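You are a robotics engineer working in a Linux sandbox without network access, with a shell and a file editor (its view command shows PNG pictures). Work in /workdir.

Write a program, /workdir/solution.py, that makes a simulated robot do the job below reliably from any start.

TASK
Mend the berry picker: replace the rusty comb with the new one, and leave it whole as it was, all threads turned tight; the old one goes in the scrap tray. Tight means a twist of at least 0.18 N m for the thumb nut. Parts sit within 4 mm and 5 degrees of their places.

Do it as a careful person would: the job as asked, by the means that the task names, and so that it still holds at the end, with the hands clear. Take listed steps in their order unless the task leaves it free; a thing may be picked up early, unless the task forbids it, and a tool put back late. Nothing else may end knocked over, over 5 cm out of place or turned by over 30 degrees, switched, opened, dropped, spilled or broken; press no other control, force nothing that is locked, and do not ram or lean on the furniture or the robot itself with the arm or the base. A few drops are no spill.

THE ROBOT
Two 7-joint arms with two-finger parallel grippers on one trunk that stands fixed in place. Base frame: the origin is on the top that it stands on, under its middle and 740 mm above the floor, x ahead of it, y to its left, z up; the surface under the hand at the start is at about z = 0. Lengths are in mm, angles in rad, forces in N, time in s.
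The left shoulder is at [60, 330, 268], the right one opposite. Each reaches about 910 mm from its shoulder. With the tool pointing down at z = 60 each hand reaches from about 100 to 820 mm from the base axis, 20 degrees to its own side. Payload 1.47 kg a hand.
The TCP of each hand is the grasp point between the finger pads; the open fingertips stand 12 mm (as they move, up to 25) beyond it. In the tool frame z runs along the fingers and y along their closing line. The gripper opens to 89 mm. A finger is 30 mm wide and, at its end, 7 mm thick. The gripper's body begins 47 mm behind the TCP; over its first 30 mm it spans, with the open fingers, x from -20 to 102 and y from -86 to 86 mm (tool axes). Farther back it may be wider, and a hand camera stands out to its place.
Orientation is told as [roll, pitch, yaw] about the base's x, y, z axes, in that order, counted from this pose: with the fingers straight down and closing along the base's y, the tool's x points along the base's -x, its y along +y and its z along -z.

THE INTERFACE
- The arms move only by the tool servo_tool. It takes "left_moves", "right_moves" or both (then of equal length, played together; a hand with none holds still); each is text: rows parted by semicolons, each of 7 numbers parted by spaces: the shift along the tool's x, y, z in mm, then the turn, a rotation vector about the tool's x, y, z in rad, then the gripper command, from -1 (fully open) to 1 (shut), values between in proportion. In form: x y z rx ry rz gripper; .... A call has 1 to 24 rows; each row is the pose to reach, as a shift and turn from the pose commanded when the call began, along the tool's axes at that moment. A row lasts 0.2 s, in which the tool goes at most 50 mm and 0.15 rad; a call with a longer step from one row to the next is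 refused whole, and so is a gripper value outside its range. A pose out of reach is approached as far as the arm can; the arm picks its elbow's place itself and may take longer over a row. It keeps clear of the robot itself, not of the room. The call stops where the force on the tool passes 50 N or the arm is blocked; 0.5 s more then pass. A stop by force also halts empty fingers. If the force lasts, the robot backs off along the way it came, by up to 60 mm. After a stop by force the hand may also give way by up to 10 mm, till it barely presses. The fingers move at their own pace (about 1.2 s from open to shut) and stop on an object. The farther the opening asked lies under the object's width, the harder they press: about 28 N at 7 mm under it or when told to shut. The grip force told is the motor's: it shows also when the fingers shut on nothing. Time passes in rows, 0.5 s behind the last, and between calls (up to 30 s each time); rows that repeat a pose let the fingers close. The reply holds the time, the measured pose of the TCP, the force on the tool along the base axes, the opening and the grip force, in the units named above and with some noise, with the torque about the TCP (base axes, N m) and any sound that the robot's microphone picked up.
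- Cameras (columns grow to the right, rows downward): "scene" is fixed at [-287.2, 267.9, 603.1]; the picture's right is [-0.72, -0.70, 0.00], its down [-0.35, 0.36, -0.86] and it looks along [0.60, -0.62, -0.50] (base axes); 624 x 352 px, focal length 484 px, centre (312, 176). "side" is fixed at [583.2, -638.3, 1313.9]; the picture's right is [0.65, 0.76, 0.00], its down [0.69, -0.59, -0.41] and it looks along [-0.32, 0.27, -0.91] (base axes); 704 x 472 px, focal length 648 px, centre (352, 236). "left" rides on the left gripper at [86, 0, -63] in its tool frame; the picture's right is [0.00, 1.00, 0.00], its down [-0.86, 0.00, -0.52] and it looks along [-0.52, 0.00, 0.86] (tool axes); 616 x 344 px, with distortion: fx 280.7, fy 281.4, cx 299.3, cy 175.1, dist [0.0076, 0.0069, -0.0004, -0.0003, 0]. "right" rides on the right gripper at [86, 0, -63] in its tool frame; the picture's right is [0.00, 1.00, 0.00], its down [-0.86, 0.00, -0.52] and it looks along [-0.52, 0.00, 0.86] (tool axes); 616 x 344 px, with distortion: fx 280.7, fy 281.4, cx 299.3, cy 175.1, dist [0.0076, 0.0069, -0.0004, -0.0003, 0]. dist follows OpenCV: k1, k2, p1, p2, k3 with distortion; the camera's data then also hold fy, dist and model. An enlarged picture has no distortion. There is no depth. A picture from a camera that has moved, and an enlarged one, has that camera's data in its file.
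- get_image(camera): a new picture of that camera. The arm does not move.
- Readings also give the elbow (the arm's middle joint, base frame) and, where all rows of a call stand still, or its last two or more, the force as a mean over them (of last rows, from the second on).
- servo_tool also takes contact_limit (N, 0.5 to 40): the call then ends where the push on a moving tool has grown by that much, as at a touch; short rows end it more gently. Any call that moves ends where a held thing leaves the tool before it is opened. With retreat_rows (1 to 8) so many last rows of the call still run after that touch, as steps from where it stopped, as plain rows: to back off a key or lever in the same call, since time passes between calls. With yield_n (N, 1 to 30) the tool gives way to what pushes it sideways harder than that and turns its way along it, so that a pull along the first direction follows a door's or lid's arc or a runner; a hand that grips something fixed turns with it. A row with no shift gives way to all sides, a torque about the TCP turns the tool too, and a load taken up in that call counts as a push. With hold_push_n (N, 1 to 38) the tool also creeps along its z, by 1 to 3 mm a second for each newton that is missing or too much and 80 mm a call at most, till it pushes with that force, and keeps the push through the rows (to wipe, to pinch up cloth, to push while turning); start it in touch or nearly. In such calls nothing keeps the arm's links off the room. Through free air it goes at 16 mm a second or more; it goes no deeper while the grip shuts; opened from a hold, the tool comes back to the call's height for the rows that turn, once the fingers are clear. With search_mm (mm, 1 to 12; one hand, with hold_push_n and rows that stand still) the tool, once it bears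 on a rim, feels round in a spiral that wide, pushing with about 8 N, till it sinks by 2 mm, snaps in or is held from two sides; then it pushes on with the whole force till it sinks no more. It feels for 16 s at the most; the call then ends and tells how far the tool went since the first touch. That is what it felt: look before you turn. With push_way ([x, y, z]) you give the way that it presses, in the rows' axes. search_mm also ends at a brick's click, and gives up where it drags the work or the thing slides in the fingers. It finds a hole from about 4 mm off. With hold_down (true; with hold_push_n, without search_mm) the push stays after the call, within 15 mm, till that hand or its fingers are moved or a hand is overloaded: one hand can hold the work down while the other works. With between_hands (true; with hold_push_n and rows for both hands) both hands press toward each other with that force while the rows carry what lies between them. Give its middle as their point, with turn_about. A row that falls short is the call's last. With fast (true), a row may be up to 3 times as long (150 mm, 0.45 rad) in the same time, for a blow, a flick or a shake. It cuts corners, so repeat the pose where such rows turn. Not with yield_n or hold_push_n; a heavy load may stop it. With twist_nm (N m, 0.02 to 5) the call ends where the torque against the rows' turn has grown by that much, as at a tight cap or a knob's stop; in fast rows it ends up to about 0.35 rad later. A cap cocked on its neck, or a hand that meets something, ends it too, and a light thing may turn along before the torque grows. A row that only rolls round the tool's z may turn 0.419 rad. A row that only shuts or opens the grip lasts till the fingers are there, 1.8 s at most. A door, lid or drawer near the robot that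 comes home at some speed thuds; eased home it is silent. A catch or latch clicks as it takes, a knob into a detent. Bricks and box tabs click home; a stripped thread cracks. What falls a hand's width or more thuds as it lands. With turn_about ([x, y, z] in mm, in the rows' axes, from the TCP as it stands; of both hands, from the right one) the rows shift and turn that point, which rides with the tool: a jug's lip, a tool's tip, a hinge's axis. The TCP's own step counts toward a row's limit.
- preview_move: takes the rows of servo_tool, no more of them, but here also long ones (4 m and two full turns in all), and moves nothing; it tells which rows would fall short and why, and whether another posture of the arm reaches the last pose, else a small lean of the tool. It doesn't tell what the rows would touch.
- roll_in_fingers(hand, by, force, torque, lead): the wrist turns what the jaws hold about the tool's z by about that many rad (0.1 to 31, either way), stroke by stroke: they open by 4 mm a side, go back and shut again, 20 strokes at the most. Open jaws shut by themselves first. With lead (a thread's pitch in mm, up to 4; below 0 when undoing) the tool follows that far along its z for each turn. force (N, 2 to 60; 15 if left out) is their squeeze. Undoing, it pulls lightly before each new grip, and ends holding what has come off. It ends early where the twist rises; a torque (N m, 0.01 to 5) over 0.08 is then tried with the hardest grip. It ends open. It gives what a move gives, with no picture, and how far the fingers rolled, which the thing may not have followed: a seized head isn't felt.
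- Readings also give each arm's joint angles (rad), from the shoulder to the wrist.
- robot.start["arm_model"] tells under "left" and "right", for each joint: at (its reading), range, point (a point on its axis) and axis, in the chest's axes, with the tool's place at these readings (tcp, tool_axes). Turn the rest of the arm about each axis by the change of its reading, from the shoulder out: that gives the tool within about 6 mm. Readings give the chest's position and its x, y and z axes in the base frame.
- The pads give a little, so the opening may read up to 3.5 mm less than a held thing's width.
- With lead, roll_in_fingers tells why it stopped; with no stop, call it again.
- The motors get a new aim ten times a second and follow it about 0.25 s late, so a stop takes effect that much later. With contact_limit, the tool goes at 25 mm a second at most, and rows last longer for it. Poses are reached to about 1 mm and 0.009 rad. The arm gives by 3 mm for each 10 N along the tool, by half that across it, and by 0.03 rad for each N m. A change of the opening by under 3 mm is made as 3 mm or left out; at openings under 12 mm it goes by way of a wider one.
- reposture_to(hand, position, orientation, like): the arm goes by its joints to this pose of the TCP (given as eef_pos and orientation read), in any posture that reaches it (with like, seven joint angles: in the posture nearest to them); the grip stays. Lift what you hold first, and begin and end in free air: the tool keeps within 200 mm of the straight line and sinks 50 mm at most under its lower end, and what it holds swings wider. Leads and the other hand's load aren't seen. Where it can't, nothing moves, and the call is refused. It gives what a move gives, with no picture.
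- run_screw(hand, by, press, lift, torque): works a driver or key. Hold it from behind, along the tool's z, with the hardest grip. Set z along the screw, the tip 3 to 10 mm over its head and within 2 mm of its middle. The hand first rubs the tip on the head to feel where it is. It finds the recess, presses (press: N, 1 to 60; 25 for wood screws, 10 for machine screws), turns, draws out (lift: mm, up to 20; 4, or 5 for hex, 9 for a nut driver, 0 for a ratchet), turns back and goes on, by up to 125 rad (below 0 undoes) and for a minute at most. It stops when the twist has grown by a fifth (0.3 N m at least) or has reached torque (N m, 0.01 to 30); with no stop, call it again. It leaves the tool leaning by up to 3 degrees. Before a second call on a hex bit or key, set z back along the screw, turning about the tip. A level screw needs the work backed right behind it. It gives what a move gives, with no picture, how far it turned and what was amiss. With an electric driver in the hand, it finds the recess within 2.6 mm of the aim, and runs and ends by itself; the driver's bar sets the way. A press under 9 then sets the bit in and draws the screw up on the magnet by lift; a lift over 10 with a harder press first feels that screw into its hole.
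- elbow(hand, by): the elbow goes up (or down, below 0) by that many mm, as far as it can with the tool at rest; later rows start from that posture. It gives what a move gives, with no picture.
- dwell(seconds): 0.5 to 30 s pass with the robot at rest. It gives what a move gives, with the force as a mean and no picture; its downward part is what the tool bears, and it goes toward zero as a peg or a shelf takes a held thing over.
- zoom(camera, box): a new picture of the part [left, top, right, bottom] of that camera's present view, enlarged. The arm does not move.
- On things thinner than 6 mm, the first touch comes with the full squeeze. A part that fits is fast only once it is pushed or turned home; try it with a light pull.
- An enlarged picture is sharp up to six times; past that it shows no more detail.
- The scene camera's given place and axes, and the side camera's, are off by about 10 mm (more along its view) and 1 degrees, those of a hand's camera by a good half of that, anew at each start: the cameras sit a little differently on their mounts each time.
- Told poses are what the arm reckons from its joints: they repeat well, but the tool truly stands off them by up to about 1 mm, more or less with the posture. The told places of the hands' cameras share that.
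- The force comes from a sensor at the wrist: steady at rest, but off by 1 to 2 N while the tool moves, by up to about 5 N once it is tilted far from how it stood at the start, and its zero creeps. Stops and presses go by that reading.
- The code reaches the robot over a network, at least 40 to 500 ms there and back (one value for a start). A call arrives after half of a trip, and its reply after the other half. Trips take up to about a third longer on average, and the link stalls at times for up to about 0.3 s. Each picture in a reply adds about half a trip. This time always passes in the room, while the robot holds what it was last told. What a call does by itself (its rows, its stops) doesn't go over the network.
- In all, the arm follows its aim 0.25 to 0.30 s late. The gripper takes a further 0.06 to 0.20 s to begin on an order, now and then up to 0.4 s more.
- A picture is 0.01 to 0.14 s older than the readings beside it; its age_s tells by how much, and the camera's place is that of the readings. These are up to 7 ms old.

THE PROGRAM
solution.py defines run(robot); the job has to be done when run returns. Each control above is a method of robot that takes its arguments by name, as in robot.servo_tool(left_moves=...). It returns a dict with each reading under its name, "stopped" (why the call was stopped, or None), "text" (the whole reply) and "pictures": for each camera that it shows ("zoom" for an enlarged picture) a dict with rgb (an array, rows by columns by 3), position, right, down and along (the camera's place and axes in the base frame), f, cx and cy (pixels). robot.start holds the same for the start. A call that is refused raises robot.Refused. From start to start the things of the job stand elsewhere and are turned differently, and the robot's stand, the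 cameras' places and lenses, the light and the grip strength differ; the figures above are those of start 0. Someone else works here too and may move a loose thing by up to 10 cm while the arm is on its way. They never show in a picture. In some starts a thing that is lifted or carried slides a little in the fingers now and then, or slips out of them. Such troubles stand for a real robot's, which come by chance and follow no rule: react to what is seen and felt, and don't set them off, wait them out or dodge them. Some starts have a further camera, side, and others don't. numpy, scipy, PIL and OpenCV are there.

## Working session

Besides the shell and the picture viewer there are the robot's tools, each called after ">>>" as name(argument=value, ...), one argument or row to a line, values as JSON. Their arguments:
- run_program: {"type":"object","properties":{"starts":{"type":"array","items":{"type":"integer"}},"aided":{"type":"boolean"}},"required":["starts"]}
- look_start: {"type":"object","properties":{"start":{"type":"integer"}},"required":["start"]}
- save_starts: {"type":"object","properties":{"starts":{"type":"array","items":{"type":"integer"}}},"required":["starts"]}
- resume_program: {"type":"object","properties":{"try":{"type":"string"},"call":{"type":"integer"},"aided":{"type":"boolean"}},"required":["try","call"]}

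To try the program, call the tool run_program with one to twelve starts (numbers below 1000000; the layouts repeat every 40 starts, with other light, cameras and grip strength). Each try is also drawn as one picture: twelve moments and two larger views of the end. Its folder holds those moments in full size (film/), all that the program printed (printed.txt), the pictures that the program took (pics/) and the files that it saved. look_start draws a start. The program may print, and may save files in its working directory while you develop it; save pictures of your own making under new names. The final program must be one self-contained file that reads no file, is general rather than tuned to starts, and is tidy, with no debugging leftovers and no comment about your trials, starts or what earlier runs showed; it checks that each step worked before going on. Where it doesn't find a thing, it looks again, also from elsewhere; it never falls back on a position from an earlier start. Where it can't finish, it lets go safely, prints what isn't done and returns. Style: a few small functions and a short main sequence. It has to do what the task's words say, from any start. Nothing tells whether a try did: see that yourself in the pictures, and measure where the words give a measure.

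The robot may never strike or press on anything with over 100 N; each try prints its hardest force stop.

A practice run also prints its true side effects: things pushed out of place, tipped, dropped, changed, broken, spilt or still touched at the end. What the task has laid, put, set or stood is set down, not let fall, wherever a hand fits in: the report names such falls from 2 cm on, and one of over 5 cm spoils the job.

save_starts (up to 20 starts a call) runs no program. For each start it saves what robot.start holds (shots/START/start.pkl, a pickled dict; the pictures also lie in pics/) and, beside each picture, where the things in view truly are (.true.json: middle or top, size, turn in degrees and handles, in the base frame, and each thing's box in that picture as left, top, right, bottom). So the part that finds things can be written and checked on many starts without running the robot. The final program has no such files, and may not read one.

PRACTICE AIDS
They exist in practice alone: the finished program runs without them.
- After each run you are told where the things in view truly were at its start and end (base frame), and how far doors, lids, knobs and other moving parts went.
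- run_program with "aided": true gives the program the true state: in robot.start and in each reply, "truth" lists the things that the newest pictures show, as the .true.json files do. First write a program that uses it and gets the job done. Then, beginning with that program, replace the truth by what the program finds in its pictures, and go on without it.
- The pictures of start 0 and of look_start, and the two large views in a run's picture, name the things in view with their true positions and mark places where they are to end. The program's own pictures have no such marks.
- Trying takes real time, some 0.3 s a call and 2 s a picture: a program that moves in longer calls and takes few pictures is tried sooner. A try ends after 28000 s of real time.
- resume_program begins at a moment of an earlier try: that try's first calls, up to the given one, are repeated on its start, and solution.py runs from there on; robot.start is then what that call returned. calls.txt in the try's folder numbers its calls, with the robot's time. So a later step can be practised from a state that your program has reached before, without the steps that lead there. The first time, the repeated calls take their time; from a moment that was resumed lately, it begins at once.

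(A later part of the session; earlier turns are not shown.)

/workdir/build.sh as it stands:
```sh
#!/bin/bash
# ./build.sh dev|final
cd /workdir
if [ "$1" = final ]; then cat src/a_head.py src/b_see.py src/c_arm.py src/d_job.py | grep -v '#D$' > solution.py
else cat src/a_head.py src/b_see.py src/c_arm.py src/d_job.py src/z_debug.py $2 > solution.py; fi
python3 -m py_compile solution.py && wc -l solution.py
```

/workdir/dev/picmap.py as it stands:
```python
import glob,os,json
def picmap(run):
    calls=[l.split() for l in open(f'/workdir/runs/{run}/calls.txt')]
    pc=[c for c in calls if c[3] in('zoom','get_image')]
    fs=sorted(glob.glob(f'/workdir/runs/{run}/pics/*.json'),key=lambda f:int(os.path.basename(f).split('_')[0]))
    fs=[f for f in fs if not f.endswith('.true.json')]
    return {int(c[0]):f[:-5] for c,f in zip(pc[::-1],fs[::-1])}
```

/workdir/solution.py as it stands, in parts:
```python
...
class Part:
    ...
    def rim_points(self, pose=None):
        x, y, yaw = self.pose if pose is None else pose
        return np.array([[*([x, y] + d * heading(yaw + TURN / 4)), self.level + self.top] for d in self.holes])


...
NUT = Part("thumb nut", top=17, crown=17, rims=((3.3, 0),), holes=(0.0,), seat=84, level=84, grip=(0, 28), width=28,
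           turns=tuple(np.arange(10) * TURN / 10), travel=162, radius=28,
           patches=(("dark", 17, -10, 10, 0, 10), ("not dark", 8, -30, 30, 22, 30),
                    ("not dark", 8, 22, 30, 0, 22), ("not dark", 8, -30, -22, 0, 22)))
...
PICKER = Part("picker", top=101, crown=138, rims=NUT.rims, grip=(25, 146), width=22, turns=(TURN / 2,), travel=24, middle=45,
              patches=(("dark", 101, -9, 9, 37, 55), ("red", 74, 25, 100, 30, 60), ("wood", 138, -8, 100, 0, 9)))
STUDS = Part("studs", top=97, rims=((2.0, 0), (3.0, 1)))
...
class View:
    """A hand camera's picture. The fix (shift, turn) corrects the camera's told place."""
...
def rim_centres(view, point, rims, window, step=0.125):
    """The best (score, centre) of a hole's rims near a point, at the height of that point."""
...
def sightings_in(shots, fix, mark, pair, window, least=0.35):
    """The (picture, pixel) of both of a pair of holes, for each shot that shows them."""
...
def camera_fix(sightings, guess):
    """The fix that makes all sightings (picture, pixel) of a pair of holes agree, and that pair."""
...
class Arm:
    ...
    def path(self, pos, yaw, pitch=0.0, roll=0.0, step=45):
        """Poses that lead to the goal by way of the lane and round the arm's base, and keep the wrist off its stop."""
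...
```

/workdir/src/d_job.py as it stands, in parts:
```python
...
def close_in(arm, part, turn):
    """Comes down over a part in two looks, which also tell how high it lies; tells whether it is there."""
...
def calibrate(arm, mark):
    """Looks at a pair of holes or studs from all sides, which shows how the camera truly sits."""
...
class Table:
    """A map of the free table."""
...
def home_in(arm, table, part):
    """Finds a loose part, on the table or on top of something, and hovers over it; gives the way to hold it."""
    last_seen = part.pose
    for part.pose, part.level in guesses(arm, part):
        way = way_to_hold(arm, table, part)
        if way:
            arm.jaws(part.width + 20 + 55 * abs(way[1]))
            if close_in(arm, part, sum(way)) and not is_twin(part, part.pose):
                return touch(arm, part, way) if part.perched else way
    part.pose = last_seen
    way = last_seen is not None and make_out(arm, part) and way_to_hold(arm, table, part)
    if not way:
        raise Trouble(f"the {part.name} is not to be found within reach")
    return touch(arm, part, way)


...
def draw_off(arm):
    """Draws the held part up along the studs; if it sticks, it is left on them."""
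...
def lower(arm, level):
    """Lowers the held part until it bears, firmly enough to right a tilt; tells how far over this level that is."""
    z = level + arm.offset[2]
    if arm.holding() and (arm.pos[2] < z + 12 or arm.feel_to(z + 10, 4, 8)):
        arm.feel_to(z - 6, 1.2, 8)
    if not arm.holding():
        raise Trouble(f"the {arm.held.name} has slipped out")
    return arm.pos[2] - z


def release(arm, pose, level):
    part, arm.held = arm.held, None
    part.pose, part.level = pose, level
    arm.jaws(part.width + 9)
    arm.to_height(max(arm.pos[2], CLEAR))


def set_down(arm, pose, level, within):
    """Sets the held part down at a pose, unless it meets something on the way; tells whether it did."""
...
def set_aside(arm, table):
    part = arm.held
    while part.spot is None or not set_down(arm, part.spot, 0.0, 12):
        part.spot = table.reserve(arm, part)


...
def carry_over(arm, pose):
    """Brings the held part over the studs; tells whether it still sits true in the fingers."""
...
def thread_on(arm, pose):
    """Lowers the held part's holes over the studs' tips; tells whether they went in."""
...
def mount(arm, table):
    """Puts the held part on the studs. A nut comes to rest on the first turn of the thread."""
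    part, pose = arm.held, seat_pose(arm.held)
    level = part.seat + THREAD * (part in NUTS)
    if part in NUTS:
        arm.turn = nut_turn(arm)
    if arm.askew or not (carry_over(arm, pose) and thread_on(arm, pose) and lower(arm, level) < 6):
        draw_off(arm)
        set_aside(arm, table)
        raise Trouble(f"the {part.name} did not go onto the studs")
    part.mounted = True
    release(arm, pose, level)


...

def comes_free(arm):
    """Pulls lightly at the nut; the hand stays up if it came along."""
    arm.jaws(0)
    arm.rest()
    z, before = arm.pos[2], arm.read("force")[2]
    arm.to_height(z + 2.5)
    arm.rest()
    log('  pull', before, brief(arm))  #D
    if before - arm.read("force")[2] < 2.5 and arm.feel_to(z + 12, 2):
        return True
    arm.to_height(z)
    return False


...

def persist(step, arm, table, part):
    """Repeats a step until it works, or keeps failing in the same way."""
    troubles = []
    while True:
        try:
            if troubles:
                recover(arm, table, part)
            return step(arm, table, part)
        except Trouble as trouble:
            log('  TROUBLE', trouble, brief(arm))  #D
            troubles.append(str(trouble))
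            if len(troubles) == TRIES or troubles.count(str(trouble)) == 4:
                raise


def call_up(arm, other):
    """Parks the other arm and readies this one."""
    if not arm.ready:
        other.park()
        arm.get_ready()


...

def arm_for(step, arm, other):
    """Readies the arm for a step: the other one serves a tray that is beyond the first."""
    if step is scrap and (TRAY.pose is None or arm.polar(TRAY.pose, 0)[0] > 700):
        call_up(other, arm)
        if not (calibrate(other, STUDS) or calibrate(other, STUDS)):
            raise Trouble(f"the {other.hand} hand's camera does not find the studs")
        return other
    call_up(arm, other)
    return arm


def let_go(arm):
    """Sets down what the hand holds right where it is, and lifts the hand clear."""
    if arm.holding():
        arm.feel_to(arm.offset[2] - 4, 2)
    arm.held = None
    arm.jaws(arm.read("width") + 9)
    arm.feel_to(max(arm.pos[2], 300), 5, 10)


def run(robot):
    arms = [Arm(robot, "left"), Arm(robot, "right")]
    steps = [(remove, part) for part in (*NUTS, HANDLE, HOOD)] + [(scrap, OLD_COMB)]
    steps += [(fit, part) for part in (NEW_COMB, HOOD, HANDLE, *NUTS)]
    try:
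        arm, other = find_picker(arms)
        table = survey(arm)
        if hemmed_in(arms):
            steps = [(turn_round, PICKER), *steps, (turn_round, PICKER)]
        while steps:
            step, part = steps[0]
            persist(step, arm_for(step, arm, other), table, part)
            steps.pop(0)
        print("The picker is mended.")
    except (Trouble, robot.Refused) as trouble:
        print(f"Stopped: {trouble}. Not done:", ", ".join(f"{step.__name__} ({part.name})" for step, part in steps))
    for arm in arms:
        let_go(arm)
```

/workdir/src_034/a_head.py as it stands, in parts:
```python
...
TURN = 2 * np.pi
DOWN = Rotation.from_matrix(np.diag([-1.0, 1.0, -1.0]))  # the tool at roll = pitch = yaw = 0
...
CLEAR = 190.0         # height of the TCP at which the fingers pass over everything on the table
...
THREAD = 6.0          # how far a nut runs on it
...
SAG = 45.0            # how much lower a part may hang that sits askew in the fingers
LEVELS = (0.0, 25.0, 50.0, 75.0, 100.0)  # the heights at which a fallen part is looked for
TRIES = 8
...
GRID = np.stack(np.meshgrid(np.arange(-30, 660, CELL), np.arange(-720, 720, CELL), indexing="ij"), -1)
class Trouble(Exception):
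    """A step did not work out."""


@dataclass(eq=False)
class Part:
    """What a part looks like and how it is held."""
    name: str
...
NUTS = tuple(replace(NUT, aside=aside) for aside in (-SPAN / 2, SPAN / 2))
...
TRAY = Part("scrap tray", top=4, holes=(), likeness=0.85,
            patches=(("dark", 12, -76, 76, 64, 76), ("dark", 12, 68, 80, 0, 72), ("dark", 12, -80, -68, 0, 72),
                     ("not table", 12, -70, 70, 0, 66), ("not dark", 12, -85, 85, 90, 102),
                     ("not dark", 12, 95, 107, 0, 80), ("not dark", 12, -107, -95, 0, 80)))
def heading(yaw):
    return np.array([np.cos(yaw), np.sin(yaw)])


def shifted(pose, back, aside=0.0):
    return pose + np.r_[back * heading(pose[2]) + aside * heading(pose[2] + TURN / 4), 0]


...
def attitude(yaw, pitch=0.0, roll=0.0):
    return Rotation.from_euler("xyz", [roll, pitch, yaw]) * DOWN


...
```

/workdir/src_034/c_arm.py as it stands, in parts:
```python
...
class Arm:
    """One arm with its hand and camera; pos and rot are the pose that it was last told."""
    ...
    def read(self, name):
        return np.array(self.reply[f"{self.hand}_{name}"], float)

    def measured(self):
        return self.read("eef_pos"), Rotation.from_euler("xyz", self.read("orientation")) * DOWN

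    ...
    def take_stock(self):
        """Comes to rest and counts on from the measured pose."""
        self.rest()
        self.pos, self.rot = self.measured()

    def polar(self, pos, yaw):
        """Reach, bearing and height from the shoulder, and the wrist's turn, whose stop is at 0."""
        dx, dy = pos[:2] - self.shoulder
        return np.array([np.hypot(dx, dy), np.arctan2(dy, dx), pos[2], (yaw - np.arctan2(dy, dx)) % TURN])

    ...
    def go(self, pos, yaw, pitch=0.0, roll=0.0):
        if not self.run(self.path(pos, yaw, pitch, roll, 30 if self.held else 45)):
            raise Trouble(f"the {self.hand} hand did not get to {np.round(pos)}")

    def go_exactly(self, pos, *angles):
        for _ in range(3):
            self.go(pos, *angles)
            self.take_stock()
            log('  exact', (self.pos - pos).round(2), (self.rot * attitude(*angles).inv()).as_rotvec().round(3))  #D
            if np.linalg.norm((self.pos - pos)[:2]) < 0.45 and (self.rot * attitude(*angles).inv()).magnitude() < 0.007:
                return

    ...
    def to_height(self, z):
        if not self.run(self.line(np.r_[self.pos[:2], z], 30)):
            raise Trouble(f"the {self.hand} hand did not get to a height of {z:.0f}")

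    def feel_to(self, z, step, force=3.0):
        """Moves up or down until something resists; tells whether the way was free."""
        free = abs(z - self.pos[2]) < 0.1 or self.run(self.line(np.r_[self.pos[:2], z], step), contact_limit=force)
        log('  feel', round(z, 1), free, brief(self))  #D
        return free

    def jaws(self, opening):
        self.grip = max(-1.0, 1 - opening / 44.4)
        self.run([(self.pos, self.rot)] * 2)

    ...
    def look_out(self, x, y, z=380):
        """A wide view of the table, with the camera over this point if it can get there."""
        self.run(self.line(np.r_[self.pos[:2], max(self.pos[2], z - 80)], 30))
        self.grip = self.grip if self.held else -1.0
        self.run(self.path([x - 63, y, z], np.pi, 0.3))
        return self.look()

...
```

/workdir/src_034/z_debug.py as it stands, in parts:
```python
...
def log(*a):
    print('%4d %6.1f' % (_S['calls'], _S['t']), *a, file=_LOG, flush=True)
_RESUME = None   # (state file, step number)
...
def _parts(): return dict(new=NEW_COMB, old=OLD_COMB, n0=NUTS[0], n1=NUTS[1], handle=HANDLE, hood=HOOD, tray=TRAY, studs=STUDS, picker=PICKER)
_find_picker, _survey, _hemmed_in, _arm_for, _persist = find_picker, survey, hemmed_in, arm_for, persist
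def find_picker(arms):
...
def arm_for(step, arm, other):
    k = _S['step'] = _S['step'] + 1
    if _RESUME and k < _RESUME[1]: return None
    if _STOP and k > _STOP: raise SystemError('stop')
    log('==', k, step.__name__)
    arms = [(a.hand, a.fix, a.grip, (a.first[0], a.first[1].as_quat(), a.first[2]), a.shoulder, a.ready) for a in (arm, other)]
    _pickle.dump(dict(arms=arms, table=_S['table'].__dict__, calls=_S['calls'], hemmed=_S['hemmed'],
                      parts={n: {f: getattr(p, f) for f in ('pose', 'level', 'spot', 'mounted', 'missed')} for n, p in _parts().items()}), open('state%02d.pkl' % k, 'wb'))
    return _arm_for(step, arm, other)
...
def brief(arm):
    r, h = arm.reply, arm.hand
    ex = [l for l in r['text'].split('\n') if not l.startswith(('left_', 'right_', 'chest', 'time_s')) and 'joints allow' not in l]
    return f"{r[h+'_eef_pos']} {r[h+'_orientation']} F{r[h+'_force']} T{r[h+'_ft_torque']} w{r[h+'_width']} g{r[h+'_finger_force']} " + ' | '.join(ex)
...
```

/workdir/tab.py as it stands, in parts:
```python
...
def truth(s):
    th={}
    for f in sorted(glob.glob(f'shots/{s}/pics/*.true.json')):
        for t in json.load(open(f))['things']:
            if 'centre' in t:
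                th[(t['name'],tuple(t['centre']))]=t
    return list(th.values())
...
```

```bash
cd /workdir; python3 - <<'E'
import glob,re
for f in sorted(glob.glob('/workdir/runs/0[23]*_start*/log.txt')):
    L=open(f).read().split('\n'); out=[]
    for i,l in enumerate(L):
        if 'TROUBLE' in l and re.search(r' w0\.\d',l) and 'squarely' not in l:
            prev=[m for m in L[:i] if 'grasp ' in m or 'pull' in m]
            name='thumb nut' if 'pull' in prev[-1] else re.search(r'grasp (.*?) \[',prev[-1]).group(1)
            tr=[re.sub(r'.*TRUE ','',m) for m in L[i-3:i+25] if 'TRUE' in m and name in m]
            print(f.split('/')[-2][-12:],l[:4],name,re.findall(r'\[[^]]*\]',l)[-4],tr[:3])
E
```

```text
021_start0  383 handle [278.9, -44.5, 179.6] ['picker handle (366.0, -23.0, 35.0) -87.0 3', 'picker handle (367.0, -25.0, 32.0) -89.0 0', 'picker handle (367.0, -23.0, 32.0) -89.0 0']
022_start42  188 thumb nut [297.2, 124.6, 189.7] ['thumb nut (296.0, 80.0, 9.0) -48.0 0', 'thumb nut (295.0, 79.0, 9.0) -49.0 1', 'thumb nut (295.0, 79.0, 170.0) -49.0 1']
022_start43  245 rusty comb [248.0, 184.4, 88.9] ['rusty comb (178.0, 249.0, 16.0) -90.0 6', 'rusty comb (179.0, 250.0, 17.0) -91.0 4', 'rusty comb (179.0, 249.0, 38.0) -91.0 5']
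022_start43  272 rusty comb [243.1, 197.7, 86.8] ['rusty comb (181.0, 251.0, 17.0) -90.0 6', 'rusty comb (176.0, 252.0, 16.0) -91.0 10', 'rusty comb (179.0, 251.0, 16.0) -90.0 6']
022_start45  245 rusty comb [283.2, 192.5, 98.4] ['rusty comb (197.0, 252.0, 18.0) -91.0 4']
022_start48  429 handle [385.0, -18.1, 179.9] ['picker handle (393.0, -12.0, 36.0) -57.0 2', 'picker handle (371.0, -15.0, 32.0) -57.0 0', 'picker handle (372.0, -14.0, 140.0) -57.0 0']
022_start49  261 rusty comb [267.5, 180.1, 91.1] ['rusty comb (179.0, 251.0, 16.0) -90.0 6', 'rusty comb (179.0, 251.0, 17.0) -91.0 5', 'rusty comb (179.0, 251.0, 40.0) -91.0 8']
022_start49  294 rusty comb [263.9, 184.7, 90.3] ['rusty comb (179.0, 251.0, 16.0) -91.0 6', 'rusty comb (179.0, 251.0, 40.0) -91.0 9', 'rusty comb (179.0, 251.0, 39.0) -91.0 8']
022_start54  262 rusty comb [296.5, -477.6, 140.2] ['rusty comb (309.0, -442.0, 25.0) -70.0 19']
022_start61   91 thumb nut [432.6, -417.7, 56.9] ['thumb nut (432.0, -417.0, 9.0) -102.0 0', 'thumb nut (407.0, -467.0, 9.0) -102.0 0', 'thumb nut (405.0, -472.0, 9.0) -102.0 0']
029_start50  338 new comb [265.2, 248.5, 153.1] ['new comb (260.0, 207.0, 126.0) -7.0 1', 'new comb (282.0, 243.0, 70.0) 77.0 90']
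029_start54   90 thumb nut [292.7, 175.3, 138.4] ['thumb nut (291.0, 176.0, 171.0) 22.0 1', 'thumb nut (291.0, 176.0, 170.0) 22.0 1', 'thumb nut (293.0, 175.0, 171.0) 21.0 0']
029_start61  282 rusty comb [309.9, 249.6, 150.8] ['rusty comb (361.0, 236.0, 81.0) 75.0 18', 'rusty comb (364.0, 223.0, 68.0) 65.0 26']
030_start46  135 thumb nut [270.5, 146.2, 189.4] ['thumb nut (272.0, 209.0, 82.0) 151.0 0']
030_start47  559 thumb nut [310.5, 204.2, 190.5] ['thumb nut (271.0, 149.0, 9.0) -20.0 0']
030_start52  214 handle [279.5, 248.4, 192.1] ['picker handle (263.0, 248.0, 126.0) 92.0 4', 'picker handle (261.0, 253.0, 114.0) 91.0 14']
030_start52  352 handle [270.4, 143.9, 195.3] ['picker handle (214.0, -2.0, 32.0) -121.0 133']
030_start53  135 thumb nut [270.4, -40.4, 189.9] ['thumb nut (269.0, -4.0, 9.0) 170.0 180']
030_start55  168 handle [363.3, 30.2, 101.9] ['picker handle (383.0, 36.0, 32.0) -55.0 0', 'picker handle (382.0, 36.0, 152.0) -55.0 0', 'picker handle (379.0, 40.0, 152.0) -57.0 0']
030_start55  300 rusty comb [335.0, -496.4, 44.9] ['rusty comb (291.0, -478.0, 11.0) -113.0 0', 'rusty comb (292.0, -478.0, 11.0) -113.0 0', 'rusty comb (290.0, -478.0, 127.0) -113.0 1']
030_start55  394 new comb [170.5, -103.0, 135.0] ['new comb (130.0, -100.0, 16.0) -90.0 6']
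030_start55  519 hood [211.8, -100.5, 209.3] ['picker hood (180.0, -13.0, 65.0) -72.0 20']
030_start57  335 new comb [207.6, -238.5, 40.8] ['new comb (194.0, -280.0, 7.0) -19.0 0']
030_start59   83 thumb nut [224.8, -55.9, 189.9] ['thumb nut (171.0, -147.0, 98.0) 42.0 0', 'thumb nut (169.0, -55.0, 92.0) -89.0 0', 'thumb nut (171.0, -147.0, 98.0) 44.0 0']
030_start59  432 handle [202.0, -100.1, 172.4] ['picker handle (218.0, -101.0, 138.0) -89.0 0', 'picker handle (217.0, -101.0, 106.0) -89.0 0']
030_start59  463 thumb nut [173.9, -146.4, 189.3] ['thumb nut (220.0, -71.0, 83.0) 27.0 0', 'thumb nut (299.0, 165.0, 171.0) 42.0 0', 'thumb nut (172.0, -147.0, 171.0) -11.0 0']
030_start59 1605 thumb nut [172.4, -145.4, 190.0] ['thumb nut (218.0, -76.0, 85.0) 26.0 5']
030_start64  314 new comb [169.8, -99.4, 136.8] ['new comb (129.0, -99.0, 82.0) -90.0 10']
030_start67  458 thumb nut [171.0, -146.0, 134.2] ['thumb nut (171.0, -146.0, 98.0) -21.0 0', 'thumb nut (171.0, -146.0, 98.0) 128.0 0', 'thumb nut (171.0, -146.0, 97.0) -85.0 0']
030_start75  143 thumb nut [432.9, -417.2, 128.2] ['thumb nut (384.0, -459.0, 9.0) 41.0 180']
033_start102  209 handle [279.7, 250.3, 187.8] ['picker handle (263.0, 250.0, 106.0) 90.0 0', 'picker handle (263.0, 251.0, 132.0) 90.0 0', 'picker handle (263.0, 250.0, 152.0) 90.0 0']
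033_start105   90 thumb nut [287.3, 183.7, 129.6] ['thumb nut (288.0, 184.0, 9.0) 30.0 0', 'thumb nut (288.0, 184.0, 170.0) 30.0 0', 'thumb nut (288.0, 184.0, 171.0) 30.0 0']
033_start110  251 rusty comb [299.7, -466.8, 149.1] []
034_start106  309 new comb [170.5, -99.2, 130.9] ['new comb (129.0, -100.0, 113.0) -90.0 1', 'new comb (101.0, -96.0, 13.0) -100.0 8']
034_start106  596 handle [219.0, -79.7, 192.1] ['picker handle (327.0, 66.0, 30.0) -4.0 133']
034_start110  302 new comb [170.8, -98.7, 157.5] ['new comb (146.0, -210.0, 14.0) -92.0 7', 'new comb (147.0, -211.0, 14.0) -92.0 7']
034_start110  398 new comb [303.2, -187.5, 154.1] ['new comb (248.0, -225.0, 13.0) -38.0 6', 'new comb (248.0, -226.0, 13.0) -38.0 6']
034_start110  697 thumb nut [232.0, -29.4, 190.0] ['thumb nut (222.0, 83.0, 9.0) 2.0 0', 'thumb nut (222.0, 83.0, 171.0) 2.0 0', 'thumb nut (222.0, 84.0, 171.0) 2.0 0']
034_start119  134 thumb nut [297.0, 173.6, 169.0] ['thumb nut (298.0, 172.0, 167.0) 35.0 1', 'thumb nut (299.0, 172.0, 167.0) 35.0 0', 'thumb nut (296.0, 169.0, 167.0) 35.0 0']
034_start119  233 hood [189.8, 93.9, 178.0] ['picker hood (190.0, 101.0, 158.0) -76.0 0', 'picker hood (191.0, 94.0, 60.0) -75.0 3', 'picker hood (191.0, 94.0, 45.0) -75.0 3']
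034_start119  417 hood [188.0, 94.9, 191.9] ['picker hood (162.0, 91.0, 39.0) -83.0 0', 'picker hood (162.0, 92.0, 39.0) -83.0 0', 'picker hood (162.0, 93.0, 158.0) -83.0 0']
034_start119  562 thumb nut [170.4, -145.0, 189.8] ['thumb nut (152.0, -210.0, 9.0) -50.0 0']
034_start119  718 thumb nut [266.5, 116.7, 190.0] ['thumb nut (269.0, 133.0, 9.0) 52.0 0', 'thumb nut (268.0, 134.0, 9.0) 52.0 0', 'thumb nut (268.0, 135.0, 171.0) 52.0 0']
034_start119  754 thumb nut [169.2, -52.8, 191.1] ['thumb nut (99.0, 47.0, 9.0) 144.0 180', 'thumb nut (98.0, 47.0, 9.0) 143.0 180', 'thumb nut (99.0, 47.0, 171.0) 143.0 180']
034_start80   87 thumb nut [240.5, 37.5, 189.3] ['thumb nut (199.0, -55.0, 85.0) -7.0 23', 'thumb nut (199.0, -56.0, 85.0) -7.0 23', 'thumb nut (199.0, -56.0, 85.0) -8.0 23']
034_start81  210 handle [270.0, 176.9, 191.5] ['picker handle (254.0, 231.0, 115.0) 99.0 16']
034_start81  419 rusty comb [152.4, -144.0, 94.5] ['rusty comb (182.0, -145.0, 11.0) 93.0 0']
034_start86  248 hood [240.7, 112.5, 209.0] ['picker hood (255.0, 139.0, 55.0) -168.0 16']
034_start86  436 hood [244.9, 163.3, 208.8] ['picker hood (228.0, 142.0, 45.0) -169.0 5', 'picker hood (228.0, 142.0, 45.0) -171.0 5', 'picker hood (226.0, 142.0, 159.0) -171.0 2']
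034_start87  143 thumb nut [270.5, -211.0, 190.7] ['thumb nut (267.0, -209.0, 12.0) 11.0 0']
034_start87  358 hood [270.3, 166.4, 208.8] ['picker hood (133.0, 112.0, 41.0) 123.0 178', 'picker hood (134.0, 112.0, 39.0) 123.0 180']
034_start88   82 thumb nut [321.7, 92.2, 189.9] ['thumb nut (312.0, 73.0, 9.0) -7.0 0', 'thumb nut (311.0, 74.0, 9.0) -7.0 0', 'thumb nut (311.0, 74.0, 171.0) -7.0 0']
034_start88  303 rusty comb [121.1, -543.4, 131.8] ['rusty comb (95.0, -520.0, 11.0) -126.0 0', 'rusty comb (95.0, -520.0, 128.0) -126.0 0', 'rusty comb (95.0, -520.0, 128.0) -126.0 1']
034_start92  148 thumb nut [405.0, -360.4, 162.7] ['thumb nut (406.0, -358.0, 170.0) -81.0 0', 'thumb nut (402.0, -360.0, 171.0) -82.0 0', 'thumb nut (403.0, -360.0, 77.0) -82.0 1']
034_start92  254 handle [270.0, -20.5, 192.8] ['picker handle (222.0, 50.0, 34.0) 120.0 2', 'picker handle (222.0, 50.0, 34.0) 119.0 2', 'picker handle (222.0, 50.0, 153.0) 120.0 2']
034_start92  427 new comb [311.0, 250.2, 151.0] ['new comb (351.0, 250.0, 19.0) 90.0 0', 'new comb (352.0, 250.0, 16.0) 90.0 6']
034_start92  660 thumb nut [311.4, 203.8, 134.7] ['thumb nut (279.0, 205.0, 87.0) -104.0 90']
034_start95  162 handle [280.7, -41.2, 192.0] ['picker handle (384.0, 24.0, 34.0) -22.0 171', 'picker handle (380.0, 21.0, 32.0) -23.0 180']
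034_start98  303 new comb [168.4, -99.8, 150.0] ['new comb (227.0, -291.0, 126.0) -85.0 1', 'new comb (181.0, -117.0, 67.0) -64.0 66']
```

```bash
cd /workdir; cat > dev/off.py <<'E'
import sys; sys.path.insert(0,'/workdir'); sys.path.insert(0,'/workdir/dev')
from picmap import *
import solution as S
from solution import *
from PIL import Image
S.log=lambda *a: None
def load(f):
    d=json.load(open(f+'.json')); d={k:np.array(v) if isinstance(v,list) else v for k,v in d.items()}
    d['rgb']=np.array(Image.open(f+'.png').convert('RGB')); return d
def fix_of(run,pose):
    m=picmap(run); z=[c for c in sorted(m) if m[c].endswith('zoom')][:12]
    shots=[[load(m[a]),load(m[b])] for a,b in zip(z[::2],z[1::2])]
    mark=replace(PICKER,pose=np.array(pose,float)); pair=mark.rim_points()
    fix=max((np.array([0,0,d,0,0,0.]) for d in (0,10,-10,20,-20,30,-30)),key=lambda fix: len(sightings_in(shots,fix,mark,pair,26,least=0.45)))
    for window in (26,3):
        s=sightings_in(shots,fix,mark,pair,window); fix,pair=camera_fix(s,np.c_[pair[:,:2],[mark.top]*2])
    return fix,pair,len(s)
E
cat > /tmp/t1.py <<'E'
import sys; sys.path.insert(0,'/workdir/dev')
from off import *
np.set_printoptions(suppress=True,precision=3,linewidth=200)
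fix,pair,n=fix_of('035_start201',(220,250,0)); print(fix,pair,n)
m=picmap('035_start201')
for c,z in ((441,97),(442,97),(448,17),(452,17),(466,179),(471,179),(488,97),(492,97)):
    p=load(m[c]); v=View(p,fix); h,w=p['rgb'].shape[:2]
    ray=v.axes@np.r_[(np.array([w/2,h/2])-v.centre)/v.focal,1]; pt=v.eye+ray*(z-v.eye[2])/ray[2]
    print(c,p['position'],p['right'],pt.round(1),[(round(float(s),2),q.round(1).tolist()) for s,q in rim_centres(v,pt,STUDS.rims if z==97 else NUT.rims,12)[:4]])
E
python3 /tmp/t1.py
```

```text
[-1.882 -6.617  9.56  -0.015 -0.001  0.   ] [[220.012 204.536 100.996]
 [219.805 296.555 101.041]] 6
441 [311.1 315.6 253. ] [ 1.    -0.002  0.005] [310.  297.1  97. ] [(0.48, [310.6, 295.7, 97.0]), (0.36, [327.8, 298.6, 97.0]), (0.34, [327.8, 303.0, 97.0]), (0.34, [327.8, 294.1, 97.0])]
442 [311.1 315.6 253. ] [ 1.    -0.002  0.005] [310.5 206.   97. ] [(0.5, [310.9, 203.8, 97.0]), (0.29, [318.6, 200.7, 97.0]), (0.24, [300.7, 200.7, 97.0]), (0.24, [306.4, 209.5, 97.0])]
448 [ 463.8 -283.   253. ] [-0.41  -0.912  0.003] [ 388.  -248.1   17. ] [(0.8, [386.7, -247.8, 17.0]), (0.27, [402.8, -253.1, 17.0]), (0.27, [403.2, -251.3, 17.0]), (0.2, [399.7, -258.8, 17.0])]
452 [ 466.3 -283.7  142.4] [-0.415 -0.91  -0.003] [ 390.5 -246.5   17. ] [(0.83, [386.8, -247.5, 17.0]), (0.24, [398.7, -259.8, 17.0]), (0.24, [399.3, -259.3, 17.0]), (0.2, [397.9, -246.3, 17.0])]
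466 [ 467.2 -281.7  254. ] [-0.413 -0.91   0.005] [ 392.5 -246.   179. ] [(0.65, [384.3, -244.4, 179.0]), (0.21, [401.7, -247.4, 179.0]), (0.21, [379.4, -233.7, 179.0]), (0.21, [394.7, -250.2, 179.0])]
471 [310.2 385.4 254.8] [1.    0.003 0.   ] [308.9 298.1 179. ] [(0.52, [310.5, 294.2, 179.0]), (0.25, [317.0, 284.3, 179.0]), (0.21, [294.5, 286.5, 179.0]), (0.21, [326.7, 305.1, 179.0])]
488 [310.9 381.8 291.4] [ 1.    -0.002  0.001] [309.6 293.5  97. ] [(0.45, [310.7, 295.9, 97.0]), (0.25, [313.2, 301.3, 97.0]), (0.25, [314.5, 301.8, 97.0]), (0.24, [308.5, 300.4, 97.0])]
492 [308.8 393.2 231.7] [ 1.    -0.001  0.001] [308.4 300.8  97. ] [(0.46, [310.6, 295.8, 97.0]), (0.3, [310.5, 299.8, 97.0]), (0.25, [309.6, 299.6, 97.0]), (0.24, [313.9, 305.2, 97.0])]
```

```bash
cd /workdir; cat tab.py | head -20; python3 - <<'E'
import pickle,numpy as np,json,glob
np.set_printoptions(suppress=True,precision=2,linewidth=200)
s=pickle.load(open('shots/3/start.pkl','rb'))
m=s['arm_model']['right']
for k,v in m.items(): print(k,np.array(v).tolist())
import sys; sys.path.insert(0,'.')
for i in range(40):
    T={}
    for f in glob.glob(f'shots/{i}/pics/*.true.json'):
        d=json.load(open(f))
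        for t in (d if isinstance(d,list) else d.get('things',[])):
            T[t['name']]=t.get('centre',t.get('top'))
    tr=T.get('scrap tray'); so=T.get('picker sole') or T.get('picker hood')
    if tr and so: print(i,'A' if so[1]<0 else 'B',tr[:2],'R %.0f L %.0f'%(np.hypot(tr[0]-60,tr[1]+330),np.hypot(tr[0]-60,tr[1]-330)),end=' | ')
E
grep -h -B1 -A3 "holes studs" runs/033_start100/log.txt | grep "holes studs" | cut -c1-200
```

```text
import json,glob,pickle
def truth(s):
    th={}
    for f in sorted(glob.glob(f'shots/{s}/pics/*.true.json')):
        for t in json.load(open(f))['things']:
            if 'centre' in t:
                th[(t['name'],tuple(t['centre']))]=t
    return list(th.values())
if __name__=='__main__':
  for s in range(40):
    T=truth(s)
    d=pickle.load(open(f'shots/{s}/start.pkl','rb'))
    def g(n): return ' '.join('(%d,%d,%d|%d)'%(*t['centre'],t['yaw']) for t in T if t['name']==n)
    print(s,'sole',g('picker sole'),'new',g('new comb'),'tray',g('scrap tray'),'leaf',g('picker leaflet'),'nuts',g('thumb nut'),'pun',g('berry punnet'))
    print('     L',d['left_eef_pos'],'R',d['right_eef_pos'],list(d['pictures']),d['chest position'], set(t['name'] for t in T)-{'picker sole','new comb','scrap tray','picker leaflet','thumb nut','berry punnet','rusty comb','picker hood','picker handle'}, [t['size'] for t in T if t['name'] in('picker sole','new comb')])
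at [0.74508, 0.03316, 0.07714, 1.60727, -0.00297, 1.5022, -2.3178]
range [[-3.05433, 3.05433], [-2.02458, 2.05949], [-3.05433, 3.05433], [-0.05236, 3.15905], [-3.05433, 3.05433], [-1.65806, 3.10669], [-3.05433, 3.05433]]
point [[60.0, -330.0, 0.0], [60.0, -330.0, 0.0], [67.2, -323.4, 292.9], [102.9, -285.0, 291.1], [339.2, -30.8, 344.6], [339.2, -30.8, 344.6], [390.9, 24.8, 247.5]]
axis [[0.0, 0.0, 1.0], [-0.6781, 0.735, 0.0], [0.0244, 0.0225, 0.9994], [-0.7326, 0.6806, 0.0026], [0.6788, 0.731, -0.0696], [-0.7328, 0.6805, -0.0003], [-0.0005, -0.001, -1.0]]
slides [False, False, False, False, False, False, False]
tcp [390.8, 24.7, 97.7]
tool_axes [[-1.0, 0.0015, 0.0005], [0.0015, 1.0, -0.001], [-0.0005, -0.001, -1.0]]
0 A [222.0, -539.0] R 264 L 884 | 1 B [188.0, -144.0] R 226 L 491 | 2 A [263.0, -524.0] R 281 L 878 | 3 B [179.0, -188.0] R 185 L 531 | 4 B [188.0, -129.0] R 238 L 477 | 5 B [373.0, -173.0] R 350 L 592 | 6 B [212.0, -120.0] R 259 L 475 | 7 B [316.0, -179.0] R 297 L 570 | 8 A [95.0, -514.0] R 187 L 845 | 9 B [274.0, -160.0] R 273 L 535 | 10 B [269.0, -143.0] R 280 L 517 | 11 B [286.0, -159.0] R 283 L 539 | 12 B [266.0, -190.0] R 249 L 559 | 13 B [228.0, -137.0] R 256 L 496 | 14 A [236.0, -523.0] R 261 L 871 | 15 A [299.0, -480.0] R 282 L 845 | 16 A [148.0, -520.0] R 209 L 855 | 17 A [152.0, -534.0] R 224 L 869 | 18 A [218.0, -512.0] R 241 L 857 | 19 A [176.0, -534.0] R 235 L 872 | 20 B [275.0, -145.0] R 284 L 521 | 21 B [354.0, -180.0] R 330 L 589 | 22 B [197.0, -170.0] R 211 L 518 | 23 B [272.0, -157.0] R 274 L 531 | 24 A [222.0, -529.0] R 257 L 874 | 25 A [223.0, -502.0] R 237 L 848 | 26 A [208.0, -527.0] R 246 L 870 | 27 A [219.0, -503.0] R 235 L 848 | 28 A [215.0, -538.0] R 259 L 882 | 29 B [275.0, -179.0] R 263 L 553 | 30 A [269.0, -493.0] R 265 L 849 |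 31 A [272.0, -532.0] R 293 L 888 | 32 A [236.0, -530.0] R 266 L 878 | 33 A [172.0, -517.0] R 218 L 854 | 34 A [158.0, -496.0] R 193 L 832 | 35 B [262.0, -174.0] R 255 L 543 | 36 A [221.0, -535.0] R 261 L 880 | 37 A [254.0, -515.0] R 268 L 867 | 38 A [260.0, -490.0] R 256 L 844 | 39 A [246.0, -505.0] R 255 L 855 |  203  519.2   holes studs 0.63 [[0.62, 0.23], [0.64, 0.21]] [[-0.12, -0.25], [0.0, -0.12]] 91.88
 232  570.5   holes studs 0.58 [[0.59, 0.19], [0.58, 0.22]] [[0.0, -0.25], [-0.12, -0.12]] 91.87
 264  635.9   holes studs 0.45 [[0.45, 0.22], [0.44, 0.3]] [[0.5, -0.25], [0.5, 0.0]] 91.75
 301  706.7   holes studs 0.46 [[0.41, 0.23], [0.52, 0.27]] [[-0.5, 0.5], [-0.38, 0.38]] 92.13
 352  782.5   holes studs 0.57 [[0.59, 0.42], [0.56, 0.41]] [[0.0, -0.5], [0.0, -0.38]] 91.88
 384  834.0   holes studs 0.57 [[0.58, 0.42], [0.55, 0.41]] [[0.0, 0.12], [0.0, 0.25]] 91.88
 471  972.2   holes studs 0.59 [[0.59, 0.17], [0.59, 0.21]] [[0.0, 0.12], [0.0, 0.25]] 91.88
 514 1039.1   holes studs 0.49 [[0.47, 0.24], [0.51, 0.25]] [[0.25, -0.38], [0.12, -0.12]] 91.75
 594 1274.6   holes studs 0.63 [[0.77, 0.18], [0.51, 0.23]] [[-0.75, 0.12], [-0.12, 0.38]] 91.75
```

```bash
cd /workdir; python3 - <<'E'
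import glob,re,sys
sys.path.insert(0,'.')
from tab import truth
seen=set()
for f in sorted(glob.glob('runs/0[23]*_start*/log.txt'))[::-1]:
    s=int(re.search(r'start(\d+)',f).group(1))%40
    if s in seen or int(f[5:8])<29: continue
    sp=re.findall(r'spot (\w[\w ]*) \[ *([-\d.]+) +([-\d.]+)\]',open(f).read())[:4]
    if len(sp)<4: continue
    seen.add(s); T={t['name']:t for t in truth(s)}
    g=lambda n: '%s(%d,%d)'%(n.split()[-1][:4],*T[n]['centre'][:2]) if n in T else ''
    print(s,g('picker sole'),g('scrap tray'),g('picker leaflet'),' '.join('%s(%d,%d)'%(n[:4],float(x),float(y)) for n,x,y in sp))
print([(t['name'],t['size']) for t in truth(3)])
E
```

```text
19 sole(215,-100) tray(176,-534) leaf(543,-286) hood(192,93) hand(393,12) thum(321,111) thum(297,171)
18 sole(215,-100) tray(218,-512) leaf(545,-309) hood(192,93) hand(399,-15) thum(321,93) thum(306,156)
15 sole(215,-100) tray(299,-480) leaf(534,-265) hood(201,93) hand(384,33) thum(321,141) thum(291,198)
12 sole(265,250)  leaf(562,154) hood(327,-9) hand(447,-246) thum(402,-360) thum(345,-399)
8 sole(215,-100) tray(95,-514) leaf(445,-312) hood(192,93) hand(399,-9) thum(321,93) thum(306,156)
7 sole(265,250) tray(316,-179) leaf(563,149) hood(429,-330) hand(372,12) thum(318,-399) thum(363,-441)
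6 sole(265,250) tray(212,-120) leaf(608,179) hood(234,63) hand(405,-48) thum(411,-171) thum(390,-231)
1 sole(265,250) tray(188,-144) leaf(576,172) hood(345,60) hand(381,-126) thum(381,-249) thum(345,-300)
0 sole(215,-100) tray(222,-539) leaf(541,-199) hood(192,93) hand(381,84) thum(294,174) thum(351,204)
39 sole(215,-100) tray(246,-505) leaf(491,-311) hood(192,96) hand(393,15) thum(321,114) thum(297,174)
30 sole(215,-100) tray(269,-493) leaf(550,-257) hood(192,96) hand(387,24) thum(318,126) thum(288,183)
26 sole(215,-100) tray(208,-527) leaf(539,-187) hood(192,93) hand(381,81) thum(297,171) thum(354,201)
38 sole(215,-100) tray(260,-490) leaf(494,-326) hood(195,96) hand(399,-15) thum(324,96) thum(309,159)
37 sole(215,-100) tray(254,-515) leaf(475,-257) hood(192,93) hand(378,45) thum(309,150) thum(369,168)
36 sole(215,-100) tray(221,-535) leaf(476,-300) hood(192,93) hand(393,12) thum(321,111) thum(297,171)
32 sole(215,-100) tray(236,-530) leaf(506,-199) hood(192,93) hand(381,102) thum(285,183) thum(336,219)
31 sole(215,-100) tray(272,-532) leaf(525,-195) hood(192,93) hand(381,87) thum(294,174) thum(348,207)
29 sole(265,250) tray(275,-179) leaf(559,135) hood(384,9) hand(447,-288) thum(324,-381) thum(387,-396)
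28 sole(215,-100) tray(215,-538) leaf(534,-325) hood(192,93) hand(399,-15) thum(324,90) thum(309,153)
25 sole(215,-100) tray(223,-502) leaf(483,-205) hood(195,93) hand(384,105) thum(288,183) thum(339,219)
23 sole(265,250) tray(272,-157) leaf(551,58) hood(348,33) hand(450,-270) thum(342,-342) thum(393,-378)
22 sole(265,250) tray(197,-170) leaf(536,78) hood(297,60) hand(393,-201) thum(357,-321) thum(420,-321)
20 sole(265,250) tray(275,-145) leaf(588,101) hood(360,63) hand(450,-213) thum(396,-324) thum(339,-357)
35 sole(265,250) tray(262,-174) leaf(519,108) hood(438,-288) hand(309,-429) thum(432,-417) thum(324,78)
27 sole(215,-100) tray(219,-503) leaf(468,-319) hood(192,93) hand(396,3) thum(321,102) thum(303,162)
24 sole(215,-100) tray(222,-529) leaf(467,-263) hood(192,93) hand(378,42) thum(312,147) thum(372,165)
17 sole(215,-100) tray(152,-534) leaf(512,-239) hood(192,93) hand(378,57) thum(306,156) thum(366,180)
13 sole(265,250) tray(228,-137) leaf(557,112) hood(426,-186) hand(327,-348) thum(435,-405) thum(393,-447)
3 sole(265,250)  leaf(537,115) hood(387,-180) hand(327,-360) thum(426,-432) thum(432,-300)
34 sole(215,-100) tray(158,-496) leaf(510,-278) hood(192,93) hand(396,12) thum(321,111) thum(297,171)
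21 sole(265,250) tray(354,-180) leaf(553,171) hood(288,60) hand(327,-357) thum(435,-414) thum(393,-453)
16 sole(215,-100) tray(148,-520) leaf(500,-221) hood(192,93) hand(381,66) thum(303,162) thum(360,189)
14 sole(215,-100) tray(236,-523) leaf(536,-194) hood(192,93) hand(381,87) thum(294,174) thum(348,207)
11  tray(286,-159) leaf(580,102) hood(354,63) hand(450,-291) thum(327,-348) thum(375,-390)
10 sole(265,250) tray(269,-143) leaf(553,68) hood(339,63) hand(456,-243) thum(327,-336) thum(390,-348)
9 sole(265,250) tray(274,-160) leaf(594,75) hood(285,60) hand(444,-276) thum(333,-342) thum(381,-384)
5 sole(265,250) tray(373,-173) leaf(538,164) hood(339,-369) hand(183,-102) thum(438,-447) thum(450,-339)
4 sole(265,250) tray(188,-129) leaf(512,125) hood(393,-186) hand(324,-363) thum(435,-414) thum(432,-309)
2 sole(215,-100) tray(263,-524) leaf(548,-174) hood(192,93) hand(381,90) thum(291,177) thum(345,210)
[('new comb', [120.0, 115.0, 14.0]), ('picker hood', [130.0, 126.0, 78.0]), ('picker handle', [124.0, 118.0, 64.0]), ('thumb nut', [29.0, 29.0, 17.0]), ('thumb nut', [29.0, 29.0, 17.0]), ('rusty comb', [120.0, 115.0, 14.0]), ('picker leaflet', [420.0, 193.0, 265.0]), ('berry punnet', [280.0, 140.0, 70.0]), ('picker sole', [130.0, 126.0, 97.0])]
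```

```bash
cd /workdir; rm -rf src_035; cp -r src src_035; python3 - <<'E'
p='src/a_head.py'; s=open(p).read()
a='''    """A step did not work out."""
'''
b='''    """A step did not work out."""


class OutOfReach(Trouble):
    """A loose part is not where the arm can get at it."""
'''
assert a in s; s=s.replace(a,b)
open(p,'w').write(s)

p='src/d_job.py'; s=open(p).read()
def rep(a,b):
    global s
    assert s.count(a)==1,(s.count(a),a); s=s.replace(a,b)
rep('''        raise Trouble(f"the {part.name} is not to be found within reach")
''','''        raise (Trouble if part.mounted else OutOfReach)(f"the {part.name} is not within the {arm.hand} hand's reach")
''')
rep('''        raise Trouble(f"the {arm.held.name} has slipped out")
    return arm.pos[2] - z
''','''        raise Trouble(f"the {arm.held.name} has slipped out")
    return arm.measured()[0][2] - z
''')
rep('''    if arm.askew or not (carry_over(arm, pose) and thread_on(arm, pose) and lower(arm, level) < 6):
        draw_off(arm)
        set_aside(arm, table)
        raise Trouble(f"the {part.name} did not go onto the studs")
    part.mounted = True
    release(arm, pose, level)
''','''    over = lower(arm, level) if not arm.askew and carry_over(arm, pose) and thread_on(arm, pose) else np.inf
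    log('  over', over)  #D
    if part in NUTS and over < -THREAD / 2:
        draw_off(arm)
        turn_over(arm)
        raise Trouble("the nut was upside down, so the thread did not take it")
    if over > 6:
        draw_off(arm)
        set_aside(arm, table)
        raise Trouble(f"the {part.name} did not go onto the studs")
    part.mounted = True
    release(arm, pose, level)
''')
rep('''def comes_free(arm):
''','''def free_lane(arm):
    """A pose from which the table is free toward the arm's own side, so that the hand can lean far over."""
    table = Table([arm.look_out(390, arm.side * y) for y in (100, 300, 500)])
    reach = np.linalg.norm(GRID - arm.shoulder, axis=2)
    room = [np.roll(table.room, -arm.side * cells, axis=1) for cells in range(-30, 71, 10)]
    merit = np.min([*room, reach - 250, 640 - reach], 0)
    log('  lane', GRID[np.unravel_index(np.argmax(merit), merit.shape)], merit.max())  #D
    return np.r_[GRID[np.unravel_index(np.argmax(merit), merit.shape)], arm.side * TURN / 4]


def turn_over(arm):
    """Sets the held nut down and tips it over twice: it is taken with the hand leaning one way, and let go leaning the other."""
    nut, lane = arm.held, free_lane(arm)
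    if not (set_down(arm, lane - [0, 0, arm.turn], 0.0, 12) and close_in(arm, nut, arm.turn)):
        raise Trouble("the nut could not be set down to turn it over")
    arm.jaws(nut.width + 20)
    for pitch, height, opening in ((TURN / 6, 1.5, 0), (-TURN / 12, 13, nut.width + 20)) * 2:
        pos = np.r_[nut.pose[:2] + heading(lane[2]), height] - attitude(lane[2], pitch).apply(FINGER_CORNER)
        arm.go_exactly(pos + [0, 0, 30], lane[2], pitch)
        arm.feel_to(pos[2], 1.5)
        arm.jaws(opening)
        log('  tip', brief(arm))  #D
        arm.to_height(pos[2] + 30)
    arm.go([*pos[:2], CLEAR], lane[2])
    nut.pose = shifted(lane, -12)


def comes_free(arm):
''')
rep('''def persist(step, arm, table, part):
    """Repeats a step until it works, or keeps failing in the same way."""
    troubles = []
    while True:
        try:
            if troubles:
''','''def persist(step, arm, other, table, part):
    """Repeats a step until it works or keeps failing in the same way; what one arm cannot get at is left to the other."""
    troubles = []
    while True:
        try:
            call_up(arm, other)
            if not (arm.fix.any() or calibrate(arm, STUDS)):
                raise Trouble(f"the {arm.hand} hand's camera does not find the studs")
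            if troubles:
''')
rep('''                raise


def call_up''','''                raise
            if isinstance(trouble, OutOfReach):
                arm, other, part.spot = other, arm, None


def call_up''')
i=s.index('def arm_for('); j=s.index('def let_go(')
s=s[:i]+'''def arms_for(step, arm, other):
    """The working arm and the idle one: they change places for a tray that is too far or too near for the first."""
    if step is scrap and (TRAY.pose is None or not 205 < arm.polar(TRAY.pose, 0)[0] < 700):
        return other, arm
    return arm, other


'''+s[j:]
rep('persist(step, arm_for(step, arm, other), table, part)','persist(step, *arms_for(step, arm, other), table, part)')
open(p,'w').write(s)

p='src/a_head.py'; s=open(p).read()
rep('''LEVELS = (''','''FINGER_CORNER = (-15.0, 0.0, 25.0)  # the corner of the fingertips that is away from the camera, in the tool's axes
LEVELS = (''')
open(p,'w').write(s)

p='src/z_debug.py'; s=open(p).read()
s=s.replace('_find_picker, _survey, _hemmed_in, _arm_for, _persist = find_picker, survey, hemmed_in, arm_for, persist','_find_picker, _survey, _hemmed_in, _arm_for, _persist = find_picker, survey, hemmed_in, arms_for, persist')
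s=s.replace('def arm_for(step, arm, other):','def arms_for(step, arm, other):').replace('k < _RESUME[1]: return None','k < _RESUME[1]: return None, None')
s=s.replace('''def persist(step, arm, table, part):
    if arm: _persist(step, arm, table, part)''','''def persist(step, arm, other, table, part):
    if arm: _persist(step, arm, other, table, part)''')
open(p,'w').write(s)
E
cat dev/inject.py; sed -n 215,228p runs/035_start204/calls.txt; cat runs/035_start204/pics/$(ls runs/035_start204/pics | grep "2[0-9][0-9]_right.json" | head -1)
```

```text
_run0 = Arm.run
_P = 0.022
_CAP = 1200
def _run1(self, poses, grips=None, **o):
    if '_rng' not in _S: _S['_rng'] = np.random.default_rng(int(abs(self.first[0]).sum() * 10) + 1)
    rng = _S['_rng']
    if grips is None and self.holding() and self.held is not PICKER and not self.held.mounted and _S.get('dropped') != _S['step']:
        for k, (pos, rot) in enumerate(poses[:20]):
            p = pos + rot.apply(self.offset)
            near = np.linalg.norm(p[:2] - STUDS.pose[:2]) < 130
            if p[2] > 40 and rng.random() < _P * (1 if near and not o else 0.15):
                rows = (list(poses) + [poses[-1]] * 4)[:k + 4]
                _run0(self, rows, [1.0] * k + [1 - (self.held.width + 6) / 44.4] * 4)
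                log('  DROP', self.held.name, p.round(), 'from studs', (p[:2] - STUDS.pose[:2]).round())
                _S['dropped'] = _S['step']
                _run0(self, [(self.pos, self.rot)] * 2); self.take_stock()
                return False
    return _run0(self, poses, grips, **o)
Arm.run = _run1
215 464.1 s dwell
216 464.3 s zoom
217 467.1 s servo_tool
218 468.2 s dwell
219 469.9 s servo_tool
220 470.9 s servo_tool
221 471.8 s servo_tool
222 475.6 s servo_tool
223 476.7 s dwell
224 476.9 s get_image
225 477.2 s preview_move
226 479.1 s servo_tool
227 481.8 s servo_tool
228 482.9 s dwell
{"position": [351.7, 204.3, 376.0], "right": [0.0008, -1.0, 0.0002], "down": [-0.9693, -0.0006, 0.246], "along": [-0.246, -0.0004, -0.9693], "f": 280.7, "cx": 299.3, "cy": 175.1, "fy": 281.4, "dist": [0.0076, 0.0069, -0.0004, -0.0003, 0], "model": "radial", "age_s": 0.04}
```

>>> save_starts(
  starts=[204,201],
)

```text
shots/204: start.pkl, pics/000_scene.true.json, pics/000_right.true.json, pics/000_left.true.json, pics/000_side.true.json
shots/201: start.pkl, pics/000_scene.true.json, pics/000_right.true.json, pics/000_left.true.json, pics/000_side.true.json
```

```bash
cd /workdir; cat > dev/flip.py <<'E'

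_jaws = Arm.jaws
def _jaws1(self, opening):
    _jaws(self, opening)
    if abs((self.rot * DOWN).as_euler('xyz')[1]) > 0.45:
        self.robot.get_image(camera=self.hand)
        log('   joints', self.reply[self.hand + '_joint angles'], self.reply[self.hand + '_elbow'])
        if opening == 0: self.robot.get_image(camera='side')
Arm.jaws = _jaws1
class _Done(Exception): pass
def _setup(robot):
    saved = _pickle.load(open('/workdir/shots/204/start.pkl', 'rb'))
    robot.start = saved
    left, right = Arm(robot, 'left'), Arm(robot, 'right')
    for a in (left, right): a.take_stock()
    right.ready = True
    STUDS.pose = np.array([311, 249.5, np.pi])
    log('cal', calibrate(right, STUDS), STUDS.pose)
    table = Table([right.look_out(390, right.side * y) for y in (-150, 50, 250)])
    for nut, pose in zip(NUTS, ([435., -414, 0], [280., 100, 0])):
        nut.pose, nut.level, nut.mounted = np.array(pose), 0.0, False
        nut.spot = np.array([435., -414, 0]) if nut is NUTS[0] else np.array([432., -309, 0])
    return left, right, table
def _run(robot):
    global tighten
    left, right, table = _setup(robot)
    def tighten(arm, nut): log('  (tighten)')
    _persist(fit, right, left, table, NUTS[1])
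    right.look_out(350, 200)
E
./build.sh dev dev/flip.py
```

```text
1255 solution.py
```

>>> resume_program(
  try="035_start204",
  call=224,
  aided=true,
)

```text
start 204: the program ran to its end; ended at 1899 s after 1400 calls; force stops 0; side effects: none; picture: runs/037_start204/film.png
truly, at the start (base frame, mm): new comb middle [228.0, 88.0, 7.0], turned -99.0 degrees; picker hood middle [265.0, 250.0, 51.0], turned -90.0 degrees; picker handle middle [267.0, 250.0, 106.0], turned -90.0 degrees; thumb nut middle [220.0, 296.0, 92.0], turned -90.0 degrees; thumb nut middle [220.0, 204.0, 92.0], turned -90.0 degrees; rusty comb middle [178.0, 250.0, 19.0], turned -90.0 degrees; scrap tray top [188.0, -129.0, 4.0], turned -75.0 degrees; picker leaflet middle [512.0, 125.0, 133.0], turned -90.0 degrees; picker sole middle [265.0, 250.0, 49.0], turned -90.0 degrees; scrap tray middle [188.0, -129.0, 11.0], turned -75.0 degrees; berry punnet middle [620.0, 550.0, 35.0], turned -90.0 degrees
truly, at the end (base frame, mm): new comb middle [228.0, 88.0, 7.0], turned -99.0 degrees; picker hood middle [266.0, 249.0, 51.0], turned 90.0 degrees; picker handle middle [265.0, 249.0, 106.0], turned 90.0 degrees; thumb nut middle [288.0, -102.0, 9.0], turned -68.0 degrees; thumb nut middle [430.0, -420.0, 9.0], turned -96.0 degrees; rusty comb middle [353.0, 249.0, 19.0], turned 90.0 degrees; scrap tray top [188.0, -129.0, 4.0], turned -75.0 degrees
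^^^^^^^^^^^^^^^^^^^^^^^^^^^^^^^^^^^^^
  File "solution.py", line 1207, in call
    if _S['calls'] > _CAP: raise SystemError('cap')
                           ^^^^^^^^^^^^^^^^^^^^^^^^
SystemError: cap
```

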